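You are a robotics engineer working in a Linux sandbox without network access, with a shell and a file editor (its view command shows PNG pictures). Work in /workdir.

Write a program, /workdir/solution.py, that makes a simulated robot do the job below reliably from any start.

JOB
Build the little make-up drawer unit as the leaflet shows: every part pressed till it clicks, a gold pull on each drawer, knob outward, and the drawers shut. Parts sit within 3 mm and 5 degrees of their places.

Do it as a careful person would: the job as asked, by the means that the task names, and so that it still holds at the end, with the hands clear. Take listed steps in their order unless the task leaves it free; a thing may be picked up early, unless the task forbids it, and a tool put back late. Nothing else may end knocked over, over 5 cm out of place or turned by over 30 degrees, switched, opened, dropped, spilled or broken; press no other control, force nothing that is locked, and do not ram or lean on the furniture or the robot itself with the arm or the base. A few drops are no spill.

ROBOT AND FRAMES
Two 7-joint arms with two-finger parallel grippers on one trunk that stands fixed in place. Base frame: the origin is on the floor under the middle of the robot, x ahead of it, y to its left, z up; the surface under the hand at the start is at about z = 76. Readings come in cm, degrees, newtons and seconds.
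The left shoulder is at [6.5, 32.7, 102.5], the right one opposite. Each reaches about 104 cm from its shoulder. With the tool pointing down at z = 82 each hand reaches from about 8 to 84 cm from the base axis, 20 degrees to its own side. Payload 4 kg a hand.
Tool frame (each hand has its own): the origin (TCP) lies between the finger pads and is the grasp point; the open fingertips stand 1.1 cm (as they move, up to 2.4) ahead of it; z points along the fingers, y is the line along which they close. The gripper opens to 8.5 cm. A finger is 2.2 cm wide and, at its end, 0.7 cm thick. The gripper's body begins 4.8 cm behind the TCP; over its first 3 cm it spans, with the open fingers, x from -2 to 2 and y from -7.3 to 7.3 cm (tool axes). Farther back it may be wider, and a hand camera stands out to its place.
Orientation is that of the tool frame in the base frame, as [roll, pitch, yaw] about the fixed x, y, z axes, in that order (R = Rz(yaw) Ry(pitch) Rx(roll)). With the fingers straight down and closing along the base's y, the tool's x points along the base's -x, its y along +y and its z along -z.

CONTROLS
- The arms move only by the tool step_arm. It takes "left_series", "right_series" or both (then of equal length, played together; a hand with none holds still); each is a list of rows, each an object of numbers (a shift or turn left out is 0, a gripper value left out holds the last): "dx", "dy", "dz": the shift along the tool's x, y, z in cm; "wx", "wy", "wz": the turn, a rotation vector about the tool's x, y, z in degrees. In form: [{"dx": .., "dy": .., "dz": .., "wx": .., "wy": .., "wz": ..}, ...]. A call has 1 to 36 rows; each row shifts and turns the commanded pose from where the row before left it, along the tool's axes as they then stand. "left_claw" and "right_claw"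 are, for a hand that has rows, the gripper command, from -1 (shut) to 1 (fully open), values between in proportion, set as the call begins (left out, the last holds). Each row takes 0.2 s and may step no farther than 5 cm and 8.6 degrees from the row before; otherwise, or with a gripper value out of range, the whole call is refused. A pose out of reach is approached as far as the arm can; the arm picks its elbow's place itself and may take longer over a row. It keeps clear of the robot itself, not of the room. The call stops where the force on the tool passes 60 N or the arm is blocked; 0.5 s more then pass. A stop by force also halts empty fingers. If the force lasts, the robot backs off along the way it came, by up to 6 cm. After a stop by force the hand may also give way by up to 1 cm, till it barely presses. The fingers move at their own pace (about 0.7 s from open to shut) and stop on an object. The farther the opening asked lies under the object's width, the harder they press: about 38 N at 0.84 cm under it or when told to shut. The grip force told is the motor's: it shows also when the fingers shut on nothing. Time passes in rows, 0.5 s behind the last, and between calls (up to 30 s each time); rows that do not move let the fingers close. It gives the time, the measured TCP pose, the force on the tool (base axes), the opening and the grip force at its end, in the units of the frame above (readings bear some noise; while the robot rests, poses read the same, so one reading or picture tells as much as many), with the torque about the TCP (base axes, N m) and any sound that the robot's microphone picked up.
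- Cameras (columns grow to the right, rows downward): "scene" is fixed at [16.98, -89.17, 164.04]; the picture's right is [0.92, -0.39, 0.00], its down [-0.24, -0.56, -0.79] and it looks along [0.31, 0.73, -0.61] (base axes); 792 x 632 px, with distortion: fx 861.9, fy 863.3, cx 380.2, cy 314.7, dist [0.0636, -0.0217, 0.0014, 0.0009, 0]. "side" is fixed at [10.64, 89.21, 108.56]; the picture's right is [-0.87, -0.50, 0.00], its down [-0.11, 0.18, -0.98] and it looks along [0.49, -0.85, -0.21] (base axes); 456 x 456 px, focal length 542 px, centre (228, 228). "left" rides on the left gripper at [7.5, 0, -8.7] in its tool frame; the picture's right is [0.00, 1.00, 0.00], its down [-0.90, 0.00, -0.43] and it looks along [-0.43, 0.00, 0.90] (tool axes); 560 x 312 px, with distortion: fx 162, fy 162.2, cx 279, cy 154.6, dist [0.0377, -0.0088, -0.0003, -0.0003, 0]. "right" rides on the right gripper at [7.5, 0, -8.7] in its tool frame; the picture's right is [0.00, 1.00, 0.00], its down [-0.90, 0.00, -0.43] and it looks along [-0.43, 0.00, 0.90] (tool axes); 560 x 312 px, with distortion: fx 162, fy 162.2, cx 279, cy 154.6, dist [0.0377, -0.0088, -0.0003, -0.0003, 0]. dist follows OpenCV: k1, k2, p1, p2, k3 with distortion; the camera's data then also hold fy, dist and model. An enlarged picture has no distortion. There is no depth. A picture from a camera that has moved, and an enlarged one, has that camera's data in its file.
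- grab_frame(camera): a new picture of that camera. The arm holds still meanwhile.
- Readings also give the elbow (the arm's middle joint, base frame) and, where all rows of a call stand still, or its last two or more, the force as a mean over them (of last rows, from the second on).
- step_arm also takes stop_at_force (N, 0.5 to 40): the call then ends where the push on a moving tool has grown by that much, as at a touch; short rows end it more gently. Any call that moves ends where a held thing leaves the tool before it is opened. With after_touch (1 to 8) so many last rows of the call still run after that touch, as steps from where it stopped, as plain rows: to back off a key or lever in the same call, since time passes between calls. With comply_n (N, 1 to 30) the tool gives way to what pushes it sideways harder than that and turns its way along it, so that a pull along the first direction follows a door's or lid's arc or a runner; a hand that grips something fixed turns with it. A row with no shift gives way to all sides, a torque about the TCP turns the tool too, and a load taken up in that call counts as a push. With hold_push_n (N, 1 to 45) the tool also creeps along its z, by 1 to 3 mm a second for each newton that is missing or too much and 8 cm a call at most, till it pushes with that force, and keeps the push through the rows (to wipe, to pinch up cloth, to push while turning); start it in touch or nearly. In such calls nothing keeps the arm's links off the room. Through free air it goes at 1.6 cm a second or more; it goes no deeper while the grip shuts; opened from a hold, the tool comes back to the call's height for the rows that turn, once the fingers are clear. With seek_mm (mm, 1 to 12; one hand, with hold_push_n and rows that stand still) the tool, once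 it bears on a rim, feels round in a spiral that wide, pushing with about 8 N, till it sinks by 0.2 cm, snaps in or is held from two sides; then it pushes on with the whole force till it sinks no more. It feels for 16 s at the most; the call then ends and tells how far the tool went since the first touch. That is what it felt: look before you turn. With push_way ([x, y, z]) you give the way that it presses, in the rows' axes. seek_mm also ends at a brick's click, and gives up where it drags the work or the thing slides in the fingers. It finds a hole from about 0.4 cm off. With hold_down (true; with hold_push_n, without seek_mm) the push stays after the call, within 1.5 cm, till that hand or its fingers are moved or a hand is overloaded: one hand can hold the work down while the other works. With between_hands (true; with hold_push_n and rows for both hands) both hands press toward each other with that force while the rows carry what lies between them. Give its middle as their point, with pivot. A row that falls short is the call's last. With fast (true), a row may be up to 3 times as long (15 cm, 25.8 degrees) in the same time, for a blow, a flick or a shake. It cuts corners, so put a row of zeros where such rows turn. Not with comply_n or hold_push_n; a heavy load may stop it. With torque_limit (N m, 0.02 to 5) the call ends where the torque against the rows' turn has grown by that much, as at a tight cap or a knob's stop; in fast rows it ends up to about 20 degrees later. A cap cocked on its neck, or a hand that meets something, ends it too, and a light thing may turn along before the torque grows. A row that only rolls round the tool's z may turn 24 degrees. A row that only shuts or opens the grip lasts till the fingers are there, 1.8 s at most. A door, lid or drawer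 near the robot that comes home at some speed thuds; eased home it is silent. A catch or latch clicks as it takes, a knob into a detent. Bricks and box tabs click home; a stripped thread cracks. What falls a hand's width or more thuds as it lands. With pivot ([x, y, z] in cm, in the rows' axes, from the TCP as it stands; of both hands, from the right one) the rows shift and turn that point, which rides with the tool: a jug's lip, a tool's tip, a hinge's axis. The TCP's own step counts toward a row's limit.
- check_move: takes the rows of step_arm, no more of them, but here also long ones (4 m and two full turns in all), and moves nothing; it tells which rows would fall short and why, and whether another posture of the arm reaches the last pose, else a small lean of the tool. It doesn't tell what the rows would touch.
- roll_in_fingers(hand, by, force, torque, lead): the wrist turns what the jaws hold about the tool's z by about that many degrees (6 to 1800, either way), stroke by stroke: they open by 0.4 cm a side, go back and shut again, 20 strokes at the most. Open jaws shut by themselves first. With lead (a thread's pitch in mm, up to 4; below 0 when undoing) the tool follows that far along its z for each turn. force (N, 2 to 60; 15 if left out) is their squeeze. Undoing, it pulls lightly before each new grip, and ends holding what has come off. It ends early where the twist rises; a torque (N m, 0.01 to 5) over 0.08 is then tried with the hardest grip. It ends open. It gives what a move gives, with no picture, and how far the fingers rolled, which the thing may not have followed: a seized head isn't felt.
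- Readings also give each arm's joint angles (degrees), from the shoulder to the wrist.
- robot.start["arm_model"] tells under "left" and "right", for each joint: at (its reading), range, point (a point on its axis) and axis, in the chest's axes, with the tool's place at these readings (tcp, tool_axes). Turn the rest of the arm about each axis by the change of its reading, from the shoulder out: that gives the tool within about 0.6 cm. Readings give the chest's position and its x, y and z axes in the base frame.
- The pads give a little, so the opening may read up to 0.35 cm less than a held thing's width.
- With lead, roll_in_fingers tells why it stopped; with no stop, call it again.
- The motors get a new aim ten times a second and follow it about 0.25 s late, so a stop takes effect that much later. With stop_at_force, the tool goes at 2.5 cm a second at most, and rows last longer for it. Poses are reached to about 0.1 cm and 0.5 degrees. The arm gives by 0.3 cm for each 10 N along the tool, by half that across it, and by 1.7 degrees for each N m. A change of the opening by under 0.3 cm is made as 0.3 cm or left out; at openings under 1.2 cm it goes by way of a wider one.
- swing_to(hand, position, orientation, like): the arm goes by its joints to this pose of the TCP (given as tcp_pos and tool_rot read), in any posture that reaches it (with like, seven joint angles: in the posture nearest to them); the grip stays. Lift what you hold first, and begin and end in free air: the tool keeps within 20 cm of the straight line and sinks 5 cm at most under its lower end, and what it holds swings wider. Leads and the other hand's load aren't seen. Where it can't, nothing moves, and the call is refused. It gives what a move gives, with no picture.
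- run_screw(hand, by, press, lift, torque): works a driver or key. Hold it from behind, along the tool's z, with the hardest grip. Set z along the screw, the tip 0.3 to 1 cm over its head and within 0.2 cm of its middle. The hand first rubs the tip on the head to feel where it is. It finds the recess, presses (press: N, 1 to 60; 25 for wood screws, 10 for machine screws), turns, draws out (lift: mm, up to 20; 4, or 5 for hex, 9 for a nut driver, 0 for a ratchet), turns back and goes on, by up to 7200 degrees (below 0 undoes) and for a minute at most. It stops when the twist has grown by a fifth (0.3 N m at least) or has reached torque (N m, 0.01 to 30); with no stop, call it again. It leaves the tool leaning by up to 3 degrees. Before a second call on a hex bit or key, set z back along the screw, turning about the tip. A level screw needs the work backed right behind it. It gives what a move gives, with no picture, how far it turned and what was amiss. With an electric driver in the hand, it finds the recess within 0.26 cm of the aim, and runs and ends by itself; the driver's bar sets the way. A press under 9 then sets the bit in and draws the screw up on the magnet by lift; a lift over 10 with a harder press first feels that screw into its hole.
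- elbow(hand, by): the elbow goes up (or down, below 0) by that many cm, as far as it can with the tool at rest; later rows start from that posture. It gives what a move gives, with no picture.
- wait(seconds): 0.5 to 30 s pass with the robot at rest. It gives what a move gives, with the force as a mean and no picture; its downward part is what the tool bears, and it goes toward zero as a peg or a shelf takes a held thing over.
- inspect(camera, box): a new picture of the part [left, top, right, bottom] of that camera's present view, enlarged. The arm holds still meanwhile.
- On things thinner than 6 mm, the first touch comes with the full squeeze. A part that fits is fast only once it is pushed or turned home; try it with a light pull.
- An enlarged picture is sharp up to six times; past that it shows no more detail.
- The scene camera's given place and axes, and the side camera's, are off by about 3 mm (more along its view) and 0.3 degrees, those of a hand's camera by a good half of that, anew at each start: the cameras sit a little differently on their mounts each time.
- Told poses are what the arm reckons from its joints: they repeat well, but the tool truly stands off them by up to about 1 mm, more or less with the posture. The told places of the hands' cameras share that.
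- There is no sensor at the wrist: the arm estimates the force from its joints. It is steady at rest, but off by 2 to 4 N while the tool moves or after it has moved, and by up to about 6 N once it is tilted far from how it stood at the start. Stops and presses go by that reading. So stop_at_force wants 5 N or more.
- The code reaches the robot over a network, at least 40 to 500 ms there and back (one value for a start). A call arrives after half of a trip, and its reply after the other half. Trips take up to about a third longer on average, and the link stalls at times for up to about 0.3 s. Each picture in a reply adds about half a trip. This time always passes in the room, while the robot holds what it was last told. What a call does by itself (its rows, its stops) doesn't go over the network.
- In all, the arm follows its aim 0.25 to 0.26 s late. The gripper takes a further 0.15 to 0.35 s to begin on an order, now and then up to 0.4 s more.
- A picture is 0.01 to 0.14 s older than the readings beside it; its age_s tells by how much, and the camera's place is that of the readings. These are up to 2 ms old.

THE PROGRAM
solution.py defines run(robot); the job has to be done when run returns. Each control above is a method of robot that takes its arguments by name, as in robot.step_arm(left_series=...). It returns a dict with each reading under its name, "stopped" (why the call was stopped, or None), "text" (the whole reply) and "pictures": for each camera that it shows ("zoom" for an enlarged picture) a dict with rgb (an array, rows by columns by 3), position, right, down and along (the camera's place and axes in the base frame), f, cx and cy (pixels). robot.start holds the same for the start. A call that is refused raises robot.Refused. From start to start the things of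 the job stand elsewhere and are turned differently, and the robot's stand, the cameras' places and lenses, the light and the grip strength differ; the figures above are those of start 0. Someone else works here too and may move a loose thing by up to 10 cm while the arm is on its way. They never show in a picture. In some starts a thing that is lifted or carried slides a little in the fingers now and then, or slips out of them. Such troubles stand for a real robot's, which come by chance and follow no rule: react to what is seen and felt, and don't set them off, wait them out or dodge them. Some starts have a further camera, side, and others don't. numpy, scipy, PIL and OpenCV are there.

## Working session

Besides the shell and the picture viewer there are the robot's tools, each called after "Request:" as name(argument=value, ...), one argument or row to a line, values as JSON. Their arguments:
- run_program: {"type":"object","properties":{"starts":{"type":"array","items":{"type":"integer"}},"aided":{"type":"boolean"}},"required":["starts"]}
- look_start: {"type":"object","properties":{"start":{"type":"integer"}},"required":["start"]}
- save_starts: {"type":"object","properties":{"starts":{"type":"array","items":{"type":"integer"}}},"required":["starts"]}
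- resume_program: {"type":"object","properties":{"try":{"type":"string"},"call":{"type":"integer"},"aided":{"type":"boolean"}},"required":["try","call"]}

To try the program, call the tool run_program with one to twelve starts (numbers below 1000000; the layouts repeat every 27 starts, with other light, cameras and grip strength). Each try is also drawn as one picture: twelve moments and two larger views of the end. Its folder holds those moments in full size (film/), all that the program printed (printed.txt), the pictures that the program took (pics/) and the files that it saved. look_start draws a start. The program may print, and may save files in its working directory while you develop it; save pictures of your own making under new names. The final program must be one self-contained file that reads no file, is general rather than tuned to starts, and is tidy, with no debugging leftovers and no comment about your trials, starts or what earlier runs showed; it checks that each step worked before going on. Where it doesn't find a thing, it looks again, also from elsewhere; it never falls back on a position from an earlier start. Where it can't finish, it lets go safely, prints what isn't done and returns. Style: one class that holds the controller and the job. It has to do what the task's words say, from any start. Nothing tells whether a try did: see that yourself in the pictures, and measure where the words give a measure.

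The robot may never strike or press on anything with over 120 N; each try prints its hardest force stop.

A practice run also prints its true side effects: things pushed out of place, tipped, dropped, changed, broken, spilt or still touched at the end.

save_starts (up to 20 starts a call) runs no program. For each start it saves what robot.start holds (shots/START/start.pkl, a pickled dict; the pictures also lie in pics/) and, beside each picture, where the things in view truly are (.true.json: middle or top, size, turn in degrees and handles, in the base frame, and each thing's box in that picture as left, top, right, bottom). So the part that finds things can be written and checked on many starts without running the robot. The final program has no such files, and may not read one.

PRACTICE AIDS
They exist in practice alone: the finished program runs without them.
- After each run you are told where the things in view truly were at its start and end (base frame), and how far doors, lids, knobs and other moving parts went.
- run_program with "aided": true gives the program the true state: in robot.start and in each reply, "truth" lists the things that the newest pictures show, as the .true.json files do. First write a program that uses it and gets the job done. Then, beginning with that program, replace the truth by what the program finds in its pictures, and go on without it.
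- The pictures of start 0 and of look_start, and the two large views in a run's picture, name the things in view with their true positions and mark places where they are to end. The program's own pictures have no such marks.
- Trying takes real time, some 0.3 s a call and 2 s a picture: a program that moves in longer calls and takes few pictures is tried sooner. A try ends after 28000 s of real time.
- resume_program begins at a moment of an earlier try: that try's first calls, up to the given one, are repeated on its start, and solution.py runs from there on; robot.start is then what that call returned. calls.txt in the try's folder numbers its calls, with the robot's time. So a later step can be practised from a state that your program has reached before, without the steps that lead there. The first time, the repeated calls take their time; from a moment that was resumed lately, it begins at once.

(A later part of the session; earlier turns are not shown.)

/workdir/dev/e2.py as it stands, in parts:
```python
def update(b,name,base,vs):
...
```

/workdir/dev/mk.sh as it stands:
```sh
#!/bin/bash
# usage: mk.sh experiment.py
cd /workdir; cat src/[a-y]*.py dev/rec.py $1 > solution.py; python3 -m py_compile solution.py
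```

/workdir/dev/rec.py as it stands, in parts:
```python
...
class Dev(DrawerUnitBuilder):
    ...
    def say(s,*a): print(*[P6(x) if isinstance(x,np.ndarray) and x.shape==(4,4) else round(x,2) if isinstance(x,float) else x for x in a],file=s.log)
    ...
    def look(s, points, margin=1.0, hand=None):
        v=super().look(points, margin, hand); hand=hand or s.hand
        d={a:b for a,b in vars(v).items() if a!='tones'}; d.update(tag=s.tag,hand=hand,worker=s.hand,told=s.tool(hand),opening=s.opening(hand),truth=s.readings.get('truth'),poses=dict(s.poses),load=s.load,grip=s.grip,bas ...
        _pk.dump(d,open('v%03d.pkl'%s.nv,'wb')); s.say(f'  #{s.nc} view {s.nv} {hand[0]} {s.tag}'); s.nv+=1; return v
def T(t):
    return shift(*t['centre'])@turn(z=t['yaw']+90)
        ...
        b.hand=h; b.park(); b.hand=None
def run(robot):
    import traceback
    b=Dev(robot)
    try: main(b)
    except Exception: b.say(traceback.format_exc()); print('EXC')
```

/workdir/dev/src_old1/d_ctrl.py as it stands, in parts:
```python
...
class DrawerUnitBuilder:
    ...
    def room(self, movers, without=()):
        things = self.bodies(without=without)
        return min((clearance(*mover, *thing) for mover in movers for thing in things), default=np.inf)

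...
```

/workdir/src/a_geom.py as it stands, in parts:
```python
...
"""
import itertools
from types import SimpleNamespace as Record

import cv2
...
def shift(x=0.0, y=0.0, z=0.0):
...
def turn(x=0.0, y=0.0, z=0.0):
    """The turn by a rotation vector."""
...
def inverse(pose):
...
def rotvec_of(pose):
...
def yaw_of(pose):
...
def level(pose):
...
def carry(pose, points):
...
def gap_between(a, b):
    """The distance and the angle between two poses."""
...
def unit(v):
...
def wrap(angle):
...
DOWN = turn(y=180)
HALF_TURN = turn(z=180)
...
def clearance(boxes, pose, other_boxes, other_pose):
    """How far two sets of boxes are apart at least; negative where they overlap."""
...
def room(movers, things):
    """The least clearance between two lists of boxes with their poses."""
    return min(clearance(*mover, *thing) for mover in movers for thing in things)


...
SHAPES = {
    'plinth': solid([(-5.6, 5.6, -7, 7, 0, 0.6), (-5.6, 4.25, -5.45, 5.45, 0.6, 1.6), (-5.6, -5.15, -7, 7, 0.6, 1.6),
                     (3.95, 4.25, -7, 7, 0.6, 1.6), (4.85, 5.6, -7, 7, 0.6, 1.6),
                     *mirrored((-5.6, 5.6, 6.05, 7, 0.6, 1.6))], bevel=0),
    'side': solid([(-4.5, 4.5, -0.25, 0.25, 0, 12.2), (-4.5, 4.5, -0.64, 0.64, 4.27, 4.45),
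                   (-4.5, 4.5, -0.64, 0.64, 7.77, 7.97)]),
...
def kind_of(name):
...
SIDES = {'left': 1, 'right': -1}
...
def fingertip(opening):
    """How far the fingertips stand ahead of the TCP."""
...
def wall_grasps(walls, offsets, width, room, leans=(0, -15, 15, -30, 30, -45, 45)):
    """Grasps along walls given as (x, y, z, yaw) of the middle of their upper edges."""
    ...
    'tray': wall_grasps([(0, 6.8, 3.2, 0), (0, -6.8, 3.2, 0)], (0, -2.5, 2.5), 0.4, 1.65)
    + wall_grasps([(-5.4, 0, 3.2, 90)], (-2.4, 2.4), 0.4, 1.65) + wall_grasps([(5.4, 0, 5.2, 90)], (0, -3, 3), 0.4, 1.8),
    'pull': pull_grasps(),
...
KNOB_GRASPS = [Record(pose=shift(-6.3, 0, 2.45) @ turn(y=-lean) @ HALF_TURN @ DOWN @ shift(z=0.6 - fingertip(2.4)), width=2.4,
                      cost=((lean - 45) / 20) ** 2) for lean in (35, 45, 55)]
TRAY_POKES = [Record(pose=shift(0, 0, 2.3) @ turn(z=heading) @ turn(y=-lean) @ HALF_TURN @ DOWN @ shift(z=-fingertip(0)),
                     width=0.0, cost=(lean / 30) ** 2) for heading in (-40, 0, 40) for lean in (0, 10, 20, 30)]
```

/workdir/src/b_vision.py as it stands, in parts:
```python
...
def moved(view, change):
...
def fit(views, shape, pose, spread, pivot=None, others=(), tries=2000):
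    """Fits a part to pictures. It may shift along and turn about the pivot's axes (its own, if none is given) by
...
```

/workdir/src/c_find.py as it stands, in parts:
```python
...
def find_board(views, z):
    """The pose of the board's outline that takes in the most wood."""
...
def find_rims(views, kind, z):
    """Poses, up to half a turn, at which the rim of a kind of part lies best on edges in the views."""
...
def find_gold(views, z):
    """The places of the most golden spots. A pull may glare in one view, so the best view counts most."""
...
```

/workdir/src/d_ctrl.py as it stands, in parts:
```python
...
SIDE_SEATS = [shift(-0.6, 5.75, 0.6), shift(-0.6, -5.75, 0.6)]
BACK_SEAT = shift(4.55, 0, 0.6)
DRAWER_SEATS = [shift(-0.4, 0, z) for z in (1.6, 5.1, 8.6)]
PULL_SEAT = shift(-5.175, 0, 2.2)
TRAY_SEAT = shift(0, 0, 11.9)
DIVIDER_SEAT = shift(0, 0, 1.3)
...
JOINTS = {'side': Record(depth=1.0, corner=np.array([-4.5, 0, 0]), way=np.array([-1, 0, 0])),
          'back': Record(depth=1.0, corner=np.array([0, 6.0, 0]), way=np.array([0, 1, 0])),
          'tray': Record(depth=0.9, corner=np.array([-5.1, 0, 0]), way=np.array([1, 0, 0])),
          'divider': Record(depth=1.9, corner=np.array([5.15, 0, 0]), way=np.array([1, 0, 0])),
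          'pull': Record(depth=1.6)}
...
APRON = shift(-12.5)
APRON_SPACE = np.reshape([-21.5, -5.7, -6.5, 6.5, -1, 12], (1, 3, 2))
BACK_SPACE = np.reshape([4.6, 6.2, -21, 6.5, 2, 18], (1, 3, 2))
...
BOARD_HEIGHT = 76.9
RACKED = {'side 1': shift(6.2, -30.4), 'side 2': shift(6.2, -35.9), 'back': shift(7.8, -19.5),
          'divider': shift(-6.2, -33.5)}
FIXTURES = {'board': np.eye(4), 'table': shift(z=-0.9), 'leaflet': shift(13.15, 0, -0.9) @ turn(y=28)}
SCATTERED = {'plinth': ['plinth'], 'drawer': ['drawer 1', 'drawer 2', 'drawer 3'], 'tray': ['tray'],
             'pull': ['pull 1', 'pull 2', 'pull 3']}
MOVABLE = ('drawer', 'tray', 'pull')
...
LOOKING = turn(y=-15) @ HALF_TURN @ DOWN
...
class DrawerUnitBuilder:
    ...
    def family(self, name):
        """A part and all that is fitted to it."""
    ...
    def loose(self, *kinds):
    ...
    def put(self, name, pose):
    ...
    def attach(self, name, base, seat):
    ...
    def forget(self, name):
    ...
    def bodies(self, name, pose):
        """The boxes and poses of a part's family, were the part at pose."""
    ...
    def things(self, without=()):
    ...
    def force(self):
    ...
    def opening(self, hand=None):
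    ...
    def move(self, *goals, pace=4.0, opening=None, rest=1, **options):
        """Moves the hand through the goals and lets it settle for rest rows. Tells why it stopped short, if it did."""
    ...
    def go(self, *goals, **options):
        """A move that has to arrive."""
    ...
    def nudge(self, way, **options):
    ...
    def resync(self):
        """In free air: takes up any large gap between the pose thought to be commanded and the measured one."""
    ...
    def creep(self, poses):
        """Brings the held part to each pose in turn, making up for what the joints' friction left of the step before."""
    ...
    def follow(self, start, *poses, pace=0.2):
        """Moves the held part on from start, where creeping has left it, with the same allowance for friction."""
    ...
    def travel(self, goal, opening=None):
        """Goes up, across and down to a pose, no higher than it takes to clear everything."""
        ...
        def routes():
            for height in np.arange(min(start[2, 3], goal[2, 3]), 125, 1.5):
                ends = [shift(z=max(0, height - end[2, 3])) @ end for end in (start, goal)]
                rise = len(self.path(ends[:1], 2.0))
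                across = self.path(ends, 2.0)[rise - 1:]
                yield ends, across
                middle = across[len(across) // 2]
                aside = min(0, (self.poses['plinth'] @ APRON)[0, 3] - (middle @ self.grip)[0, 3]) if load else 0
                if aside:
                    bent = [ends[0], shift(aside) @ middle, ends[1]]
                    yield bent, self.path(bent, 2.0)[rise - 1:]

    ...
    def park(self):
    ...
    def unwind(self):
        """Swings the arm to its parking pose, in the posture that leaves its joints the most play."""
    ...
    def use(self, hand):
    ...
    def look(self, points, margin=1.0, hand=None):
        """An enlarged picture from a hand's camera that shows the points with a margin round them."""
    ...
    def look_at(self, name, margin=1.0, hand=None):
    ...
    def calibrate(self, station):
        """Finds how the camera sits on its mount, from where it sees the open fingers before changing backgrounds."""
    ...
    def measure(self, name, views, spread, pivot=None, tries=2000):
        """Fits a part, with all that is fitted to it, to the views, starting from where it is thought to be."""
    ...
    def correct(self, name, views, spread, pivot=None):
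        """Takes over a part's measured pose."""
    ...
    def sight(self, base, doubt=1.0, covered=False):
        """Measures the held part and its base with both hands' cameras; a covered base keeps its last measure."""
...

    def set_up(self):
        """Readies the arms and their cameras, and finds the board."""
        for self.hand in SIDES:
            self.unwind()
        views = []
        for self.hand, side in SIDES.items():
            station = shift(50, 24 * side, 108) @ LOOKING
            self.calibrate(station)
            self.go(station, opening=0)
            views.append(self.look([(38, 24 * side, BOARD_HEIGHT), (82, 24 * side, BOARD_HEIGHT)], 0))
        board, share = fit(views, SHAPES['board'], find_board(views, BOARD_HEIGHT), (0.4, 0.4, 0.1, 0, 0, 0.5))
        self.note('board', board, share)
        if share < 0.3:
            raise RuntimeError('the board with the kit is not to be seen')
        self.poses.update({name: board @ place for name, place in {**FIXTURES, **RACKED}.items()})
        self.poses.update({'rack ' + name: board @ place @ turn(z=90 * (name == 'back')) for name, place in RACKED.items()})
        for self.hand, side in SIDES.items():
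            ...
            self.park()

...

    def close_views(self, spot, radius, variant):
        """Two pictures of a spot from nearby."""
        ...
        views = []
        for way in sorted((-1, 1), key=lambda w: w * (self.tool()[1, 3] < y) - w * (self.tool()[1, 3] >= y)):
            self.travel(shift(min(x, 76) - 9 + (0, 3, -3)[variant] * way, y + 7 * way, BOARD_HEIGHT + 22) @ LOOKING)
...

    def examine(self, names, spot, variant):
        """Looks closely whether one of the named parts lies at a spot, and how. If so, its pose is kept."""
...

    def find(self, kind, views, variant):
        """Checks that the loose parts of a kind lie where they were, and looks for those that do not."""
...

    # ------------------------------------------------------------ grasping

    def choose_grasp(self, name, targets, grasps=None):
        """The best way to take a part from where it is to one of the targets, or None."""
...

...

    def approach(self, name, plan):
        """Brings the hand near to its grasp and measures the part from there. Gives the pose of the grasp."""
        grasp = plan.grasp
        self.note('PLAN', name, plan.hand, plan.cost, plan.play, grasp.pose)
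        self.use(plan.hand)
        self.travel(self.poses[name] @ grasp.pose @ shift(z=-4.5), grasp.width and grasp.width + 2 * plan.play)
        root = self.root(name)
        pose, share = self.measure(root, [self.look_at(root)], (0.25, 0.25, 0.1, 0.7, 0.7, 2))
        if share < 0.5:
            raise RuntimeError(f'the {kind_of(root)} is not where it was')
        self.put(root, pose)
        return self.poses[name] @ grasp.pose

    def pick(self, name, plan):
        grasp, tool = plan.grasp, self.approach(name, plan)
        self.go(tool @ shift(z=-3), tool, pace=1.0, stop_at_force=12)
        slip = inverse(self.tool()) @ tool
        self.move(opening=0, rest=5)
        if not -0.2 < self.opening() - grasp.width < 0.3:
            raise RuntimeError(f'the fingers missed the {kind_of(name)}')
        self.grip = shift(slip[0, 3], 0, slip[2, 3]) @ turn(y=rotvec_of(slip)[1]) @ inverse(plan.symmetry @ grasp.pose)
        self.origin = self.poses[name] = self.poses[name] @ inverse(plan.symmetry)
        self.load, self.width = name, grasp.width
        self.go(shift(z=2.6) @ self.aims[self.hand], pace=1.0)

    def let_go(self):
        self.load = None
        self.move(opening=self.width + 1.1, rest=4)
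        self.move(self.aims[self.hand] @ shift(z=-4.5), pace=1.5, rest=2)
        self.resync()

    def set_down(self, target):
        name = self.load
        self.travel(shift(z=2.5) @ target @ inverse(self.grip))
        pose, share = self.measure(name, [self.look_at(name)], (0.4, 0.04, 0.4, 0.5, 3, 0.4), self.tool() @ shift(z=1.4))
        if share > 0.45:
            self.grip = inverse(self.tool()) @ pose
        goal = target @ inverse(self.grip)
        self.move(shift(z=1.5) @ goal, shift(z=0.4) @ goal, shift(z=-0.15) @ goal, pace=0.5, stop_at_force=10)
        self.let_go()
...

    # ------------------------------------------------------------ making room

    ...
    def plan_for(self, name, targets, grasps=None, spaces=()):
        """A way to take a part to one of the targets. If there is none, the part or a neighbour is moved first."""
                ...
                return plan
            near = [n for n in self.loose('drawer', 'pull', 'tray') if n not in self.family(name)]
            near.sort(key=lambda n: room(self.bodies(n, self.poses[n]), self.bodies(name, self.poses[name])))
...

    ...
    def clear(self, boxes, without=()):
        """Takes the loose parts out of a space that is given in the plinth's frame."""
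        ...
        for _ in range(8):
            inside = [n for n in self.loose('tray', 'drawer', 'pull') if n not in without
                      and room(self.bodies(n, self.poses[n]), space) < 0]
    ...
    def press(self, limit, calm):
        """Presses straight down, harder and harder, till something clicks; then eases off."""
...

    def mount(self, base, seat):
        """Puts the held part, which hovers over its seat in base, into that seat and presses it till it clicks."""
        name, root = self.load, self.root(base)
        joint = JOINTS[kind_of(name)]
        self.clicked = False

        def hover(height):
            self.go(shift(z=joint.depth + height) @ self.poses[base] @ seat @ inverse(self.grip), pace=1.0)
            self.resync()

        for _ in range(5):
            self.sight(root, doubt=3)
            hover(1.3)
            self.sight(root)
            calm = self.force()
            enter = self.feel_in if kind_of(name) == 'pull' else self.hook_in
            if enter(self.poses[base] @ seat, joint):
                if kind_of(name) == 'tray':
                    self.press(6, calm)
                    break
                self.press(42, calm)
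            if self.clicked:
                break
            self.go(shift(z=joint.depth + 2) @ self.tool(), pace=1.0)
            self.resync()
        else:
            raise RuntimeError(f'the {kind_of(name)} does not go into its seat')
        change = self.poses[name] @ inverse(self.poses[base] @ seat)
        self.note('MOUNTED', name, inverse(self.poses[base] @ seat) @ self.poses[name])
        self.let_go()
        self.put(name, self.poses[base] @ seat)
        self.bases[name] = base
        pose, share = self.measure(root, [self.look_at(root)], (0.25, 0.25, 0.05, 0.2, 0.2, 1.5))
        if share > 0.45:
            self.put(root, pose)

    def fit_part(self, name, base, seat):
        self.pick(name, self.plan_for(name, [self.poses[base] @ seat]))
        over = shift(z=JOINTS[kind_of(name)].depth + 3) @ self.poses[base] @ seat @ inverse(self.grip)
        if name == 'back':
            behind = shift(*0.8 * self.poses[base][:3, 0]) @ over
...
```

```bash
cd /workdir && python3 - <<'E'
s=open('src/d_ctrl.py').read()
def rep(a,b):
    global s
    assert s.count(a)>=1,a
    s=s.replace(a,b)
def between(a,b,new):
    global s
    i=s.index(a); j=s.index(b,i) if b else len(s); s=s[:i]+new+s[j:]
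rep("(self.poses['plinth'] @ APRON)[0, 3] - (middle @ self.grip)[0, 3])","self.poses['board'][0, 3] - 6.5 - (middle @ self.grip)[0, 3])")
between("    def set_up(self):","    def close_views(",'''    def ready_arms(self):
        for self.hand in SIDES:
            self.unwind()
        for hand, side in SIDES.items():
            self.use(hand)
            self.calibrate(shift(50, 24 * side, 108) @ LOOKING)

    def overview(self, middle, depth, variant):
        """Pictures from above of the strip that runs left and right of middle; each variant from other places."""
        views = []
        for hand in sorted(SIDES, key=lambda h: h != self.hand):
            self.use(hand)
            for y in SIDES[hand] * np.array([10, 31]) + (0, 7, -7)[variant]:
                self.travel(middle @ shift(-9 - 2 * variant, y, 31) @ LOOKING)
                views.append(self.look(carry(middle, [(-depth / 2, y, 0), (depth / 2, y, 0)]), 0))
        return views

    def find_fixtures(self, variant):
        """Finds the board, and with it the racks, the panels in them and the leaflet."""
        views = self.overview(shift(60, 0, BOARD_HEIGHT), 48, variant)
        board, share = fit(views, SHAPES['board'], find_board(views, BOARD_HEIGHT), (0.4, 0.4, 0.1, 0, 0, 0.5))
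        self.note('board', board, share)
        if share < 0.3:
            return
        self.poses.update({name: board @ place for name, place in {**FIXTURES, **RACKED}.items()})
        self.poses.update({'rack ' + name: self.poses[name] @ turn(z=90 * (name == 'back')) for name in RACKED})
        self.parks = {hand: board @ shift(-24, 38 * side, 27) @ turn(z=70 * side) @ HALF_TURN @ DOWN
                      for hand, side in SIDES.items()}

''')
rep("for way in sorted((-1, 1), key=lambda w: w * (self.tool()[1, 3] < y) - w * (self.tool()[1, 3] >= y)):","for way in (-1, 1):")
between("    def find(self, kind","    # ------------------------------------------------------------ grasping",'''    def find_scattered(self, variant):
        """Checks that the loose parts lie where they were, and looks for those that do not. Gives the missing ones."""
        board = self.poses['board']
        views = self.overview(board, 38, variant)
        spots = {kind: find_gold(views, board[2, 3]) if kind == 'pull' else find_rims(views, kind, board[2, 3])
                 for kind, names in SCATTERED.items() if set(names) - set(self.fitted)}
        for name in self.loose(*SCATTERED):
            kind, pose = kind_of(name), self.poses[name]
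            if kind == 'plinth' and len(self.family(name)) > 1:
                self.correct(name, views, (0.5, 0.5, 0.05, 0.1, 0.1, 2))
            elif not any(np.linalg.norm((pose - spot)[:2, 3]) < 1 and
                         (kind == 'pull' or abs(wrap(2 * (yaw_of(pose) - yaw_of(spot)))) < 12) for spot in spots[kind]):
                self.note('lost', name)
                self.forget(name)

        def missing(kind):
            return [name for name in SCATTERED[kind] if name not in self.poses]

        for kind in spots:
            near = (spot for spot in spots[kind] if (np.abs((spot - board)[:2, 3]) < (21, 51)).all())
            free = (spot for spot in near if room([(SHAPES[kind].bounds[None], spot)], self.things(FIXTURES)) > -0.9)
            for spot in itertools.islice(free, len(missing(kind)) + 3):
                if missing(kind):
                    self.examine(missing(kind), spot, variant)
        return [name for kind in spots for name in missing(kind)]

    def survey(self):
        for variant in range(3):
            if 'board' not in self.poses:
                self.find_fixtures(variant)
            missing = self.find_scattered(variant) if 'board' in self.poses else ['board']
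            if not missing:
                return
        raise RuntimeError(f'a {kind_of(missing[0])} is not to be found')

''')
between("    def approach(self","    # ------------------------------------------------------------ making room",'''    def approach(self, name, plan):
        """Brings the hand near to its grasp and measures the part from there. Gives the pose of the grasp."""
        grasp, self.subject, self.width = plan.grasp, name, plan.grasp.width
        self.note('PLAN', name, plan.hand, plan.cost, plan.play, grasp.pose)
        self.use(plan.hand)
        self.travel(self.poses[name] @ grasp.pose @ shift(z=-4.5), grasp.width and grasp.width + 2 * plan.play)
        self.correct(self.root(name), [self.look_at(self.root(name))], (0.3, 0.3, 0.1, 0.7, 0.7, 2))
        return self.poses[name] @ grasp.pose

    def pick(self, name, plan):
        grasp, tool = plan.grasp, self.approach(name, plan)
        self.go(tool @ shift(z=-3), tool, pace=1.0, stop_at_force=12)
        slip = inverse(self.tool()) @ tool
        self.move(opening=0, rest=5)
        if not -0.2 < self.opening() - grasp.width < 0.3:
            raise RuntimeError(f'the fingers missed the {kind_of(name)}')
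        self.grip = shift(slip[0, 3], 0, slip[2, 3]) @ turn(y=rotvec_of(slip)[1]) @ inverse(plan.symmetry @ grasp.pose)
        self.origin = self.poses[name] = self.poses[name] @ inverse(plan.symmetry)
        self.load, self.holder = name, self.hand
        self.go(shift(z=2.6) @ self.aims[self.hand], pace=1.0)

    def let_go(self):
        self.load = self.holder = None
        self.move(opening=self.width + 1.1, rest=4)
        self.move(self.aims[self.hand] @ shift(z=-4.5), pace=1.5, rest=2)
        self.resync()

    def set_down(self, target):
        name = self.load
        self.travel(shift(z=3) @ target @ inverse(self.grip))
        pose, share = self.measure(name, [self.look_at(name)], (0.4, 0.04, 0.4, 0.5, 3, 0.4), self.tool() @ shift(z=1.4))
        if share > 0.5:
            self.grip = inverse(self.tool()) @ pose
        goal = target @ inverse(self.grip)
        self.move(shift(z=1.5) @ goal, shift(z=0.4) @ goal, shift(z=-0.15) @ goal, pace=0.5, stop_at_force=10)
        self.let_go()
        self.put(name, target)

''')
rep("self.loose('drawer', 'pull', 'tray')","self.loose(*MOVABLE)")
rep("self.loose('tray', 'drawer', 'pull')","self.loose(*MOVABLE)")
between("    def mount(self",None,'''    def mount(self, base, seat):
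        """Puts the held part, which hovers near its seat in base, into that seat and presses it till it clicks."""
        name, root = self.load, self.root(base)
        joint, is_tray = JOINTS[kind_of(name)], name == 'tray'
        self.clicked = False

        def over(height):
            return shift(z=joint.depth + height) @ self.poses[base] @ seat @ inverse(self.grip)

        for _ in range(5):
            if is_tray:
                self.go(shift(*1.7 * (self.poses[name] - self.tool())[:2, 3]) @ over(3), pace=2.0)
            self.sight(root, doubt=3)
            self.go(*[over(3)] * is_tray, over(1.3), pace=1.0)
            self.sight(root, covered=is_tray)
            calm = self.force()
            entered = (self.feel_in if kind_of(name) == 'pull' else self.hook_in)(self.poses[base] @ seat, joint)
            if entered:
                self.press(6 if is_tray else 42, calm)
            if self.clicked or entered and is_tray:
                break
            self.go(shift(z=joint.depth + 2) @ self.tool(), pace=1.0)
            self.resync()
        else:
            raise RuntimeError(f'the {kind_of(name)} does not go into its seat')
        self.note('MOUNTED', name, inverse(self.poses[base] @ seat) @ self.poses[name])
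        self.let_go()
        self.attach(name, base, seat)
        self.correct(root, [self.look_at(root)], (0.25, 0.25, 0.05, 0.2, 0.2, 1.5))

    def fit_part(self, name, base, seat):
        if name in self.fitted:
            return
        if name == 'back' and not self.load:
            self.clear(BACK_SPACE)
        if not self.load:
            self.pick(name, self.plan_for(name, [self.poses[base] @ seat]))
        self.use(self.holder)
        over = shift(z=JOINTS[kind_of(name)].depth + 3) @ self.poses[base] @ seat @ inverse(self.grip)
        if name == 'back':
            behind = shift(*0.8 * self.poses[base][:3, 0]) @ over
            self.travel(shift(*-14.5 * self.poses[base][:3, 1]) @ behind)
            self.go(behind, pace=2.0)
        else:
            self.travel(over)
        self.mount(base, seat)

    def fit_tray(self):
        """Sets the tray on the panels and presses it home in its middle, where it cannot tip."""
        self.fit_part('tray', 'plinth', TRAY_SEAT)
        if not self.clicked:
            tool = self.approach('tray', self.plan_for('tray', [self.poses['tray']], TRAY_POKES))
            self.go(tool, pace=1.5)
            calm = self.force()
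            self.nudge([0, 0, -1.0])
            self.press(45, calm)
            self.go(tool, tool @ shift(z=-4.5), pace=1.5)
            self.resync()
        if not self.clicked:
            raise RuntimeError('the tray does not click')

    # ------------------------------------------------------------ the drawers

    def slide_in(self, name, seat):
        """Takes a drawer by its knob and slides it into the unit."""
        def pose(out):
            return self.poses['plinth'] @ seat @ shift(-out, 0, 0.13)

        self.pick(name, self.plan_for(name, [pose(0)], KNOB_GRASPS))
        self.go(pose(12.5) @ inverse(self.grip), pace=2.0)
        for _ in range(4):
            self.sight('plinth', doubt=3)
            self.go(pose(11) @ inverse(self.grip), pace=1.0)
            self.sight('plinth')
            self.creep([pose(out) for out in (10.7, 10.3, 10, 9.7)])
            self.follow(pose(9.7), pose(8.5), pace=0.3)
            self.sight('plinth', doubt=2)
            if (inverse(pose(0)) @ self.poses[name])[0, 3] > -9.0:
                break
            self.nudge(-3 * self.poses['plinth'][:3, 0], pace=1.0)
        else:
            raise RuntimeError('the drawer does not go in')
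        self.go(pose(7) @ inverse(self.grip), pose(1.5) @ inverse(self.grip), pace=0.8)
        self.sight('plinth')
        self.creep([pose(out) @ shift(z=-0.08) for out in (0.9, 0.4, -0.1)])
        self.let_go()
        self.attach(name, 'plinth', seat)

    def stands_out(self, name):
        """How far a drawer stands out of the unit, as both hands see it from beside it."""
        self.park()
        gaps = []
        for hand in SIDES:
            view = self.look_at('plinth', hand=hand)
            seen = self.measure('plinth', [view], (0.3, 0.3, 0.25, 0.2, 0.2, 1))[0]
            pose, share = self.measure(name, [moved(view, self.poses['plinth'] @ inverse(seen))], (0.5, 0, 0, 0, 0, 0))
            gaps.append((share, -(inverse(self.poses[name]) @ pose)[0, 3]))
        self.note('gaps', name, gaps)
        return np.average([gap for _, gap in gaps], weights=[share ** 4 + 1e-6 for share, _ in gaps])

    def shut(self, name):
        """Checks that a drawer is shut, and pushes it with the fingertips if it is not."""
        for _ in range(3):
            if self.stands_out(name) < 0.15:
                return
            tool = self.approach(name, self.plan_for(name, [self.poses[name]], DRAWER_POKES))
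            self.go(tool, pace=1.5)
            self.nudge(2.15 * self.poses[name][:3, 0], pace=0.3, rest=2)
            self.go(tool, tool @ shift(z=-3), pace=1.0)
        raise RuntimeError('a drawer does not shut')

    def fit_drawer(self, seat):
        """Stands a drawer in front of the plinth, gives it a pull and slides it in."""
        name = next((n for n, (_, place) in self.fitted.items() if place is seat), None)
        if not name:
            apron = level(self.poses['plinth']) @ APRON
            name = min(self.loose('drawer'), key=lambda n: (-len(self.family(n)), gap_between(self.poses[n], apron)[0]))
            self.clear(APRON_SPACE, without=[name])
            distance, angle = gap_between(self.poses[name], apron)
            if distance > 1 or angle > 6:
                self.pick(name, self.plan_for(name, [apron], spaces=[(APRON_SPACE, self.poses['plinth'])]))
                self.set_down(apron)
            if len(self.family(name)) == 1:
                pulls = sorted(self.loose('pull'), key=lambda n: gap_between(self.poses[n], apron)[0])
                ready = (n for n in pulls if self.choose_grasp(n, [self.poses[name] @ PULL_SEAT]))
                self.fit_part(next(ready, pulls[0]), name, PULL_SEAT)
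            self.slide_in(name, seat)
        self.shut(name)

    # ------------------------------------------------------------ the whole job

    def recover(self, kinds=MOVABLE):
        """After a setback: puts a held part of the given kinds back, backs off, and doubts the part concerned."""
        self.aims[self.hand] = self.tool()
        if self.load and kind_of(self.load) in kinds:
            self.use(self.holder)
            name = self.load
            if room(self.bodies(name, self.poses[name]), [(UNIT_SPACE, self.poses['plinth'])]) < 0 and name.startswith('drawer'):
                self.go(shift(*-(inverse(self.poses['plinth']) @ self.poses[name])[0, 3] * 0) @ self.tool())
            self.set_down(self.origin)
            self.forget(name)
        elif not self.load:
            self.let_go()
        if self.subject in self.loose(*MOVABLE):
            self.forget(self.subject)

    def carry_out(self, step, look_first):
        """Tries a step till it has worked. Tells what kept it from working, if it never did."""
        for attempt in range(5):
            try:
                if attempt:
                    self.recover()
                if attempt or look_first:
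                    self.survey()
                step()
                return None
            except (RuntimeError, self.robot.Refused) as setback:
                trouble = str(setback)
                self.note('SETBACK', trouble)
        return trouble

    def build(self):
        steps = [('left side panel', partial(self.fit_part, 'side 1', 'plinth', SIDE_SEATS[0]), True),
                 ('right side panel', partial(self.fit_part, 'side 2', 'plinth', SIDE_SEATS[1]), False),
                 ('back panel', partial(self.fit_part, 'back', 'plinth', BACK_SEAT), False),
                 *((f'{storey} drawer', partial(self.fit_drawer, seat), True)
                   for storey, seat in zip(('bottom', 'middle', 'top'), DRAWER_SEATS)),
                 ('top tray', self.fit_tray, True),
                 ('divider', partial(self.fit_part, 'divider', 'tray', DIVIDER_SEAT), False),
                 ('shutting the drawers', lambda: [self.shut(name) for name in SCATTERED['drawer']], False)]
        self.ready_arms()
        for done, (label, step, look_first) in enumerate(steps):
            self.tag = label
            trouble = self.carry_out(step, look_first)
            if trouble:
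                print(f'Stopped: {trouble}. Not done:', ', '.join(step[0] for step in steps[done:]))
                self.recover(kinds=SHAPES)
                break
        self.park()

    def note(self, *a):
        pass
''')
rep("""            if room(self.bodies(name, self.poses[name]), [(UNIT_SPACE, self.poses['plinth'])]) < 0 and name.startswith('drawer'):
                self.go(shift(*-(inverse(self.poses['plinth']) @ self.poses[name])[0, 3] * 0) @ self.tool())
""","""            if kind_of(name) == 'drawer' and room(self.bodies(name, self.poses[name]), self.things(self.family(name))) < 0.5:
                self.go(shift(self.origin[0, 3] - self.poses[name][0, 3]) @ self.tool(), pace=1.0)
""")
open('src/d_ctrl.py','w').write(s)

s=open('src/a_geom.py').read()
rep("import itertools\n","import itertools\nfrom functools import partial\n")
rep("return min(clearance(*mover, *thing) for mover in movers for thing in things)","return min((clearance(*mover, *thing) for mover in movers for thing in things), default=np.inf)")
rep("""    + wall_grasps([(-5.4, 0, 3.2, 90)], (-2.4, 2.4), 0.4, 1.65) + wall_grasps""","""    + wall_grasps""")
s+='''DRAWER_POKES = [Record(pose=shift(-8.3, 0, 2.2) @ turn(y=-lean) @ HALF_TURN @ DOWN @ shift(-1.1, 0, -fingertip(0)),
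                       width=0.0, cost=((lean - 45) / 20) ** 2) for lean in (35, 45, 55)]
'''
open('src/a_geom.py','w').write(s)

s=open('dev/rec.py').read()
s=s[:s.index('def T(t)')].replace("bases=dict(s.bases)","bases={k:v[0] for k,v in s.fitted.items()}")+'''
def run(robot):
    import traceback
    b=Dev(robot)
    try: main(b)
    except Exception: b.say(traceback.format_exc()); print('EXC')
'''
open('dev/rec.py','w').write(s)
E
cat > dev/e5.py <<'E'

def main(b):
    b.tag='cal'; b.ready_arms(); b.tag='survey'; t=_tm.process_time(); b.survey(); b.say('cpu',_tm.process_time()-t)
    for n,p in b.poses.items(): b.say('POSE',n,p)
    _pk.dump(b.poses,open('poses.pkl','wb'))
E
cat > dev/e6.py <<'E'

def main(b):
    b.tag='cal'; b.build(); b.tag='end'
    for h in SIDES: b.look_at('plinth',hand=h)
    b.say('DONE',_tm.process_time())
E
dev/mk.sh dev/e5.py
```

```text
(no output)
```

Request:
run_program(
  starts=[1,3,11,12,16,17],
  aided=true,
)

```text
start 1: the program ran to its end; ended at 142 s after 69 calls; force stops 0; side effects: none; picture: runs/014_start1/film.png
truly, at the start (base frame, cm): pink drawer middle [53.0, 8.9, 78.4], turned -3.0 degrees; pink drawer middle [67.9, 20.5, 78.4], turned -90.0 degrees; pink drawer middle [69.2, 39.3, 78.4], turned -89.0 degrees; ribbed side panel middle [67.7, -27.4, 83.0], turned -90.0 degrees; ribbed side panel middle [67.7, -32.9, 83.0], turned -90.0 degrees; plain back panel middle [69.3, -16.5, 83.0], turned -90.0 degrees; cream top tray middle [57.1, -15.7, 79.5], turned 74.0 degrees; divider middle [55.3, -30.5, 78.6], turned -90.0 degrees; gold drawer pull middle [58.2, 37.9, 77.7], turned 61.0 degrees; gold drawer pull middle [51.8, 34.5, 77.7], turned -136.0 degrees; gold drawer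 pull middle [48.2, 19.8, 77.4], turned -127.0 degrees; drawer kit board middle [61.5, 3.0, 77.2], turned -90.0 degrees; cream plinth middle [67.6, 3.0, 77.7], turned -90.0 degrees
truly, at the end (base frame, cm): pink drawer middle [53.0, 8.9, 78.4], turned -3.0 degrees; pink drawer middle [67.9, 20.5, 78.4], turned -90.0 degrees; pink drawer middle [69.2, 39.3, 78.4], turned -89.0 degrees; ribbed side panel middle [67.7, -27.4, 83.0], turned -90.0 degrees; ribbed side panel middle [67.7, -32.9, 83.0], turned -90.0 degrees; plain back panel middle [69.3, -16.5, 83.0], turned -90.0 degrees; cream top tray middle [57.1, -15.7, 79.5], turned 74.0 degrees; divider middle [55.3, -30.5, 78.6], turned -90.0 degrees; gold drawer pull middle [58.2, 37.9, 77.7], turned 61.0 degrees; gold drawer pull middle [51.8, 34.5, 77.7], turned -136.0 degrees; gold drawer pull middle [48.2, 19.8, 77.4], turned -127.0 degrees

start 3: the program ran to its end; ended at 142 s after 69 calls; force stops 0; side effects: none; picture: runs/014_start3/film.png
truly, at the start (base frame, cm): pink drawer middle [59.4, 15.1, 78.4], turned 21.0 degrees; pink drawer middle [72.9, 10.5, 78.4], turned -90.0 degrees; pink drawer middle [73.4, 33.3, 78.4], turned -67.0 degrees; ribbed side panel middle [72.7, -37.4, 83.0], turned -90.0 degrees; ribbed side panel middle [72.7, -42.9, 83.0], turned -90.0 degrees; plain back panel middle [74.3, -26.5, 83.0], turned -90.0 degrees; cream top tray middle [62.8, -25.5, 79.5], turned 163.0 degrees; divider middle [60.3, -40.5, 78.6], turned -90.0 degrees; gold drawer pull middle [62.7, 30.7, 77.7], turned -113.0 degrees; gold drawer pull middle [64.5, 3.2, 77.7], turned 48.0 degrees; gold drawer pull middle [53.4, -2.1, 77.4], turned -131.0 degrees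; drawer kit board middle [66.5, -7.0, 77.2], turned -90.0 degrees; cream plinth middle [72.6, -7.0, 77.7], turned -90.0 degrees
truly, at the end (base frame, cm): pink drawer middle [59.4, 15.1, 78.4], turned 21.0 degrees; pink drawer middle [72.9, 10.5, 78.4], turned -90.0 degrees; pink drawer middle [73.4, 33.3, 78.4], turned -67.0 degrees; ribbed side panel middle [72.7, -37.4, 83.0], turned -90.0 degrees; ribbed side panel middle [72.7, -42.9, 83.0], turned -90.0 degrees; plain back panel middle [74.3, -26.5, 83.0], turned -90.0 degrees; cream top tray middle [62.8, -25.5, 79.5], turned 163.0 degrees; divider middle [60.3, -40.5, 78.6], turned -90.0 degrees; gold drawer pull middle [62.7, 30.7, 77.7], turned -113.0 degrees; gold drawer pull middle [64.5, 3.2, 77.7], turned 48.0 degrees; gold drawer pull middle [53.4, -2.1, 77.4], turned -131.0 degrees

start 11: the program ran to its end; ended at 218 s after 94 calls; force stops 0; side effects: none; picture: runs/014_start11/film.png
truly, at the start (base frame, cm): pink drawer middle [51.9, 18.2, 78.4], turned 86.0 degrees; pink drawer middle [67.9, 15.5, 78.4], turned -90.0 degrees; pink drawer middle [58.3, 31.7, 78.4], turned 101.0 degrees; ribbed side panel middle [67.7, -32.3, 83.0], turned -90.0 degrees; ribbed side panel middle [67.7, -37.8, 83.0], turned -90.0 degrees; plain back panel middle [69.3, -21.5, 83.0], turned -90.0 degrees; cream top tray middle [58.9, -20.8, 79.5], turned -94.0 degrees; divider middle [55.3, -35.5, 78.6], turned -90.0 degrees; gold drawer pull middle [50.1, 27.9, 77.7], turned -8.0 degrees; gold drawer pull middle [67.5, 39.6, 77.2], turned 29.0 degrees; gold drawer pull middle [47.8, -2.3, 77.3], turned -18.0 degrees; drawer kit board middle [61.5, -2.0, 77.2], turned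 -90.0 degrees; cream plinth middle [67.6, -2.0, 77.7], turned -90.0 degrees; drawer kit leaflet middle [84.3, -2.0, 89.3], turned -90.0 degrees
truly, at the end (base frame, cm): pink drawer middle [51.9, 18.2, 78.4], turned 86.0 degrees; pink drawer middle [67.9, 15.5, 78.4], turned -90.0 degrees; pink drawer middle [58.3, 31.7, 78.4], turned 101.0 degrees; ribbed side panel middle [67.7, -32.3, 83.0], turned -90.0 degrees; ribbed side panel middle [67.7, -37.8, 83.0], turned -90.0 degrees; plain back panel middle [69.3, -21.5, 83.0], turned -90.0 degrees; cream top tray middle [58.9, -20.8, 79.5], turned -94.0 degrees; divider middle [55.3, -35.5, 78.6], turned -90.0 degrees; gold drawer pull middle [50.1, 27.9, 77.7], turned -8.0 degrees; gold drawer pull middle [67.5, 39.6, 77.2], turned 29.0 degrees; gold drawer pull middle [47.8, -2.3, 77.3], turned -18.0 degrees; drawer kit board middle [61.5, -2.0, 77.2], turned -90.0 degrees; cream plinth middle [67.6, -2.0, 77.7], turned -90.0 degrees; drawer kit leaflet middle [84.3, -2.0, 89.3], turned -90.0 degrees

start 12: the program ran to its end; ended at 153 s after 69 calls; force stops 0; side effects: none; picture: runs/014_start12/film.png
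truly, at the start (base frame, cm): pink drawer middle [53.5, 15.0, 78.4], turned 177.0 degrees; pink drawer middle [67.9, 25.5, 78.4], turned -90.0 degrees; pink drawer middle [68.9, 42.8, 78.4], turned 93.0 degrees; ribbed side panel middle [67.7, -22.3, 83.0], turned -90.0 degrees; ribbed side panel middle [67.7, -27.8, 83.0], turned -90.0 degrees; plain back panel middle [69.3, -11.5, 83.0], turned -90.0 degrees; cream top tray middle [55.4, -15.9, 79.5], turned -95.0 degrees; divider middle [55.3, -25.5, 78.6], turned -90.0 degrees; gold drawer pull middle [49.5, 38.4, 77.7], turned -19.0 degrees; gold drawer pull middle [47.1, 29.2, 77.2], turned 110.0 degrees; gold drawer pull middle [58.7, 36.5, 77.7], turned 154.0 degrees; drawer kit board middle [61.5, 8.0, 77.2], turned -90.0 degrees; cream plinth middle [67.6, 8.0, 77.7], turned -90.0 degrees; drawer kit leaflet middle [84.3, 8.0, 89.3], turned -90.0 degrees
truly, at the end (base frame, cm): pink drawer middle [53.5, 15.0, 78.4], turned 177.0 degrees; pink drawer middle [67.9, 25.5, 78.4], turned -90.0 degrees; pink drawer middle [68.9, 42.8, 78.4], turned 93.0 degrees; ribbed side panel middle [67.7, -22.3, 83.0], turned -90.0 degrees; ribbed side panel middle [67.7, -27.8, 83.0], turned -90.0 degrees; plain back panel middle [69.3, -11.5, 83.0], turned -90.0 degrees; cream top tray middle [55.4, -15.9, 79.5], turned -95.0 degrees; divider middle [55.3, -25.5, 78.6], turned -90.0 degrees; gold drawer pull middle [49.5, 38.4, 77.7], turned -19.0 degrees; gold drawer pull middle [47.1, 29.2, 77.2], turned 110.0 degrees; gold drawer pull middle [58.7, 36.5, 77.7], turned 154.0 degrees; drawer kit board middle [61.5, 8.0, 77.2], turned -90.0 degrees

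start 16: the program ran to its end; ended at 151 s after 67 calls; force stops 0; side effects: none; picture: runs/014_start16/film.png
truly, at the start (base frame, cm): pink drawer middle [52.9, 0.4, 78.4], turned 172.0 degrees; pink drawer middle [67.9, 5.5, 78.4], turned -90.0 degrees; pink drawer middle [66.5, 21.9, 78.4], turned 43.0 degrees; ribbed side panel middle [67.7, -42.4, 83.0], turned -90.0 degrees; ribbed side panel middle [67.7, -47.9, 83.0], turned -90.0 degrees; plain back panel middle [69.3, -31.5, 83.0], turned -90.0 degrees; cream top tray middle [53.6, -14.6, 79.5], turned -179.0 degrees; divider middle [55.3, -45.5, 78.6], turned -90.0 degrees; gold drawer pull middle [52.0, 25.1, 77.7], turned -20.0 degrees; gold drawer pull middle [47.0, 14.3, 77.1], turned 90.0 degrees; gold drawer pull middle [56.6, 11.3, 77.7], turned 12.0 degrees; drawer kit board middle [61.5, -12.0, 77.2], turned -90.0 degrees; cream plinth middle [67.6, -12.0, 77.7], turned -90.0 degrees
truly, at the end (base frame, cm): pink drawer middle [52.9, 0.4, 78.4], turned 172.0 degrees; pink drawer middle [67.9, 5.5, 78.4], turned -90.0 degrees; pink drawer middle [66.5, 21.9, 78.4], turned 43.0 degrees; ribbed side panel middle [67.7, -42.4, 83.0], turned -90.0 degrees; ribbed side panel middle [67.7, -47.9, 83.0], turned -90.0 degrees; plain back panel middle [69.3, -31.5, 83.0], turned -90.0 degrees; cream top tray middle [53.6, -14.6, 79.5], turned -179.0 degrees; divider middle [55.3, -45.5, 78.6], turned -90.0 degrees; gold drawer pull middle [52.0, 25.1, 77.7], turned -20.0 degrees; gold drawer pull middle [47.0, 14.3, 77.1], turned 90.0 degrees; gold drawer pull middle [56.6, 11.3, 77.7], turned 12.0 degrees

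start 17: the program ran to its end; ended at 321 s after 137 calls; force stops 0; side effects: none; picture: runs/014_start17/film.png
truly, at the start (base frame, cm): pink drawer middle [55.4, -13.2, 78.4], turned -83.0 degrees; pink drawer middle [62.0, 2.6, 78.4], turned -13.0 degrees; pink drawer middle [67.9, 24.2, 78.4], turned 22.0 degrees; ribbed side panel middle [67.7, -42.4, 83.0], turned -90.0 degrees; ribbed side panel middle [67.7, -47.9, 83.0], turned -90.0 degrees; plain back panel middle [69.3, -31.5, 83.0], turned -90.0 degrees; cream top tray middle [59.3, -29.1, 79.5], turned 175.0 degrees; divider middle [55.3, -45.5, 78.6], turned -90.0 degrees; gold drawer pull middle [49.3, 28.6, 77.5], turned 42.0 degrees; gold drawer pull middle [54.7, 26.4, 77.7], turned -143.0 degrees; gold drawer pull middle [68.0, 14.9, 77.7], turned -138.0 degrees; drawer kit board middle [61.5, -12.0, 77.2], turned -90.0 degrees; cream plinth middle [67.6, -12.0, 77.7], turned -90.0 degrees; drawer kit leaflet middle [84.3, -12.0, 89.3], turned -90.0 degrees
truly, at the end (base frame, cm): pink drawer middle [55.4, -13.2, 78.4], turned -83.0 degrees; pink drawer middle [62.0, 2.6, 78.4], turned -13.0 degrees; pink drawer middle [67.9, 24.2, 78.4], turned 22.0 degrees; ribbed side panel middle [67.7, -42.4, 83.0], turned -90.0 degrees; ribbed side panel middle [67.7, -47.9, 83.0], turned -90.0 degrees; plain back panel middle [69.3, -31.5, 83.0], turned -90.0 degrees; cream top tray middle [59.3, -29.1, 79.5], turned 175.0 degrees; divider middle [55.3, -45.5, 78.6], turned -90.0 degrees; gold drawer pull middle [49.3, 28.6, 77.5], turned 42.0 degrees; gold drawer pull middle [54.7, 26.4, 77.7], turned -143.0 degrees; gold drawer pull middle [68.0, 14.9, 77.7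], turned -138.0 degrees
EXC
```

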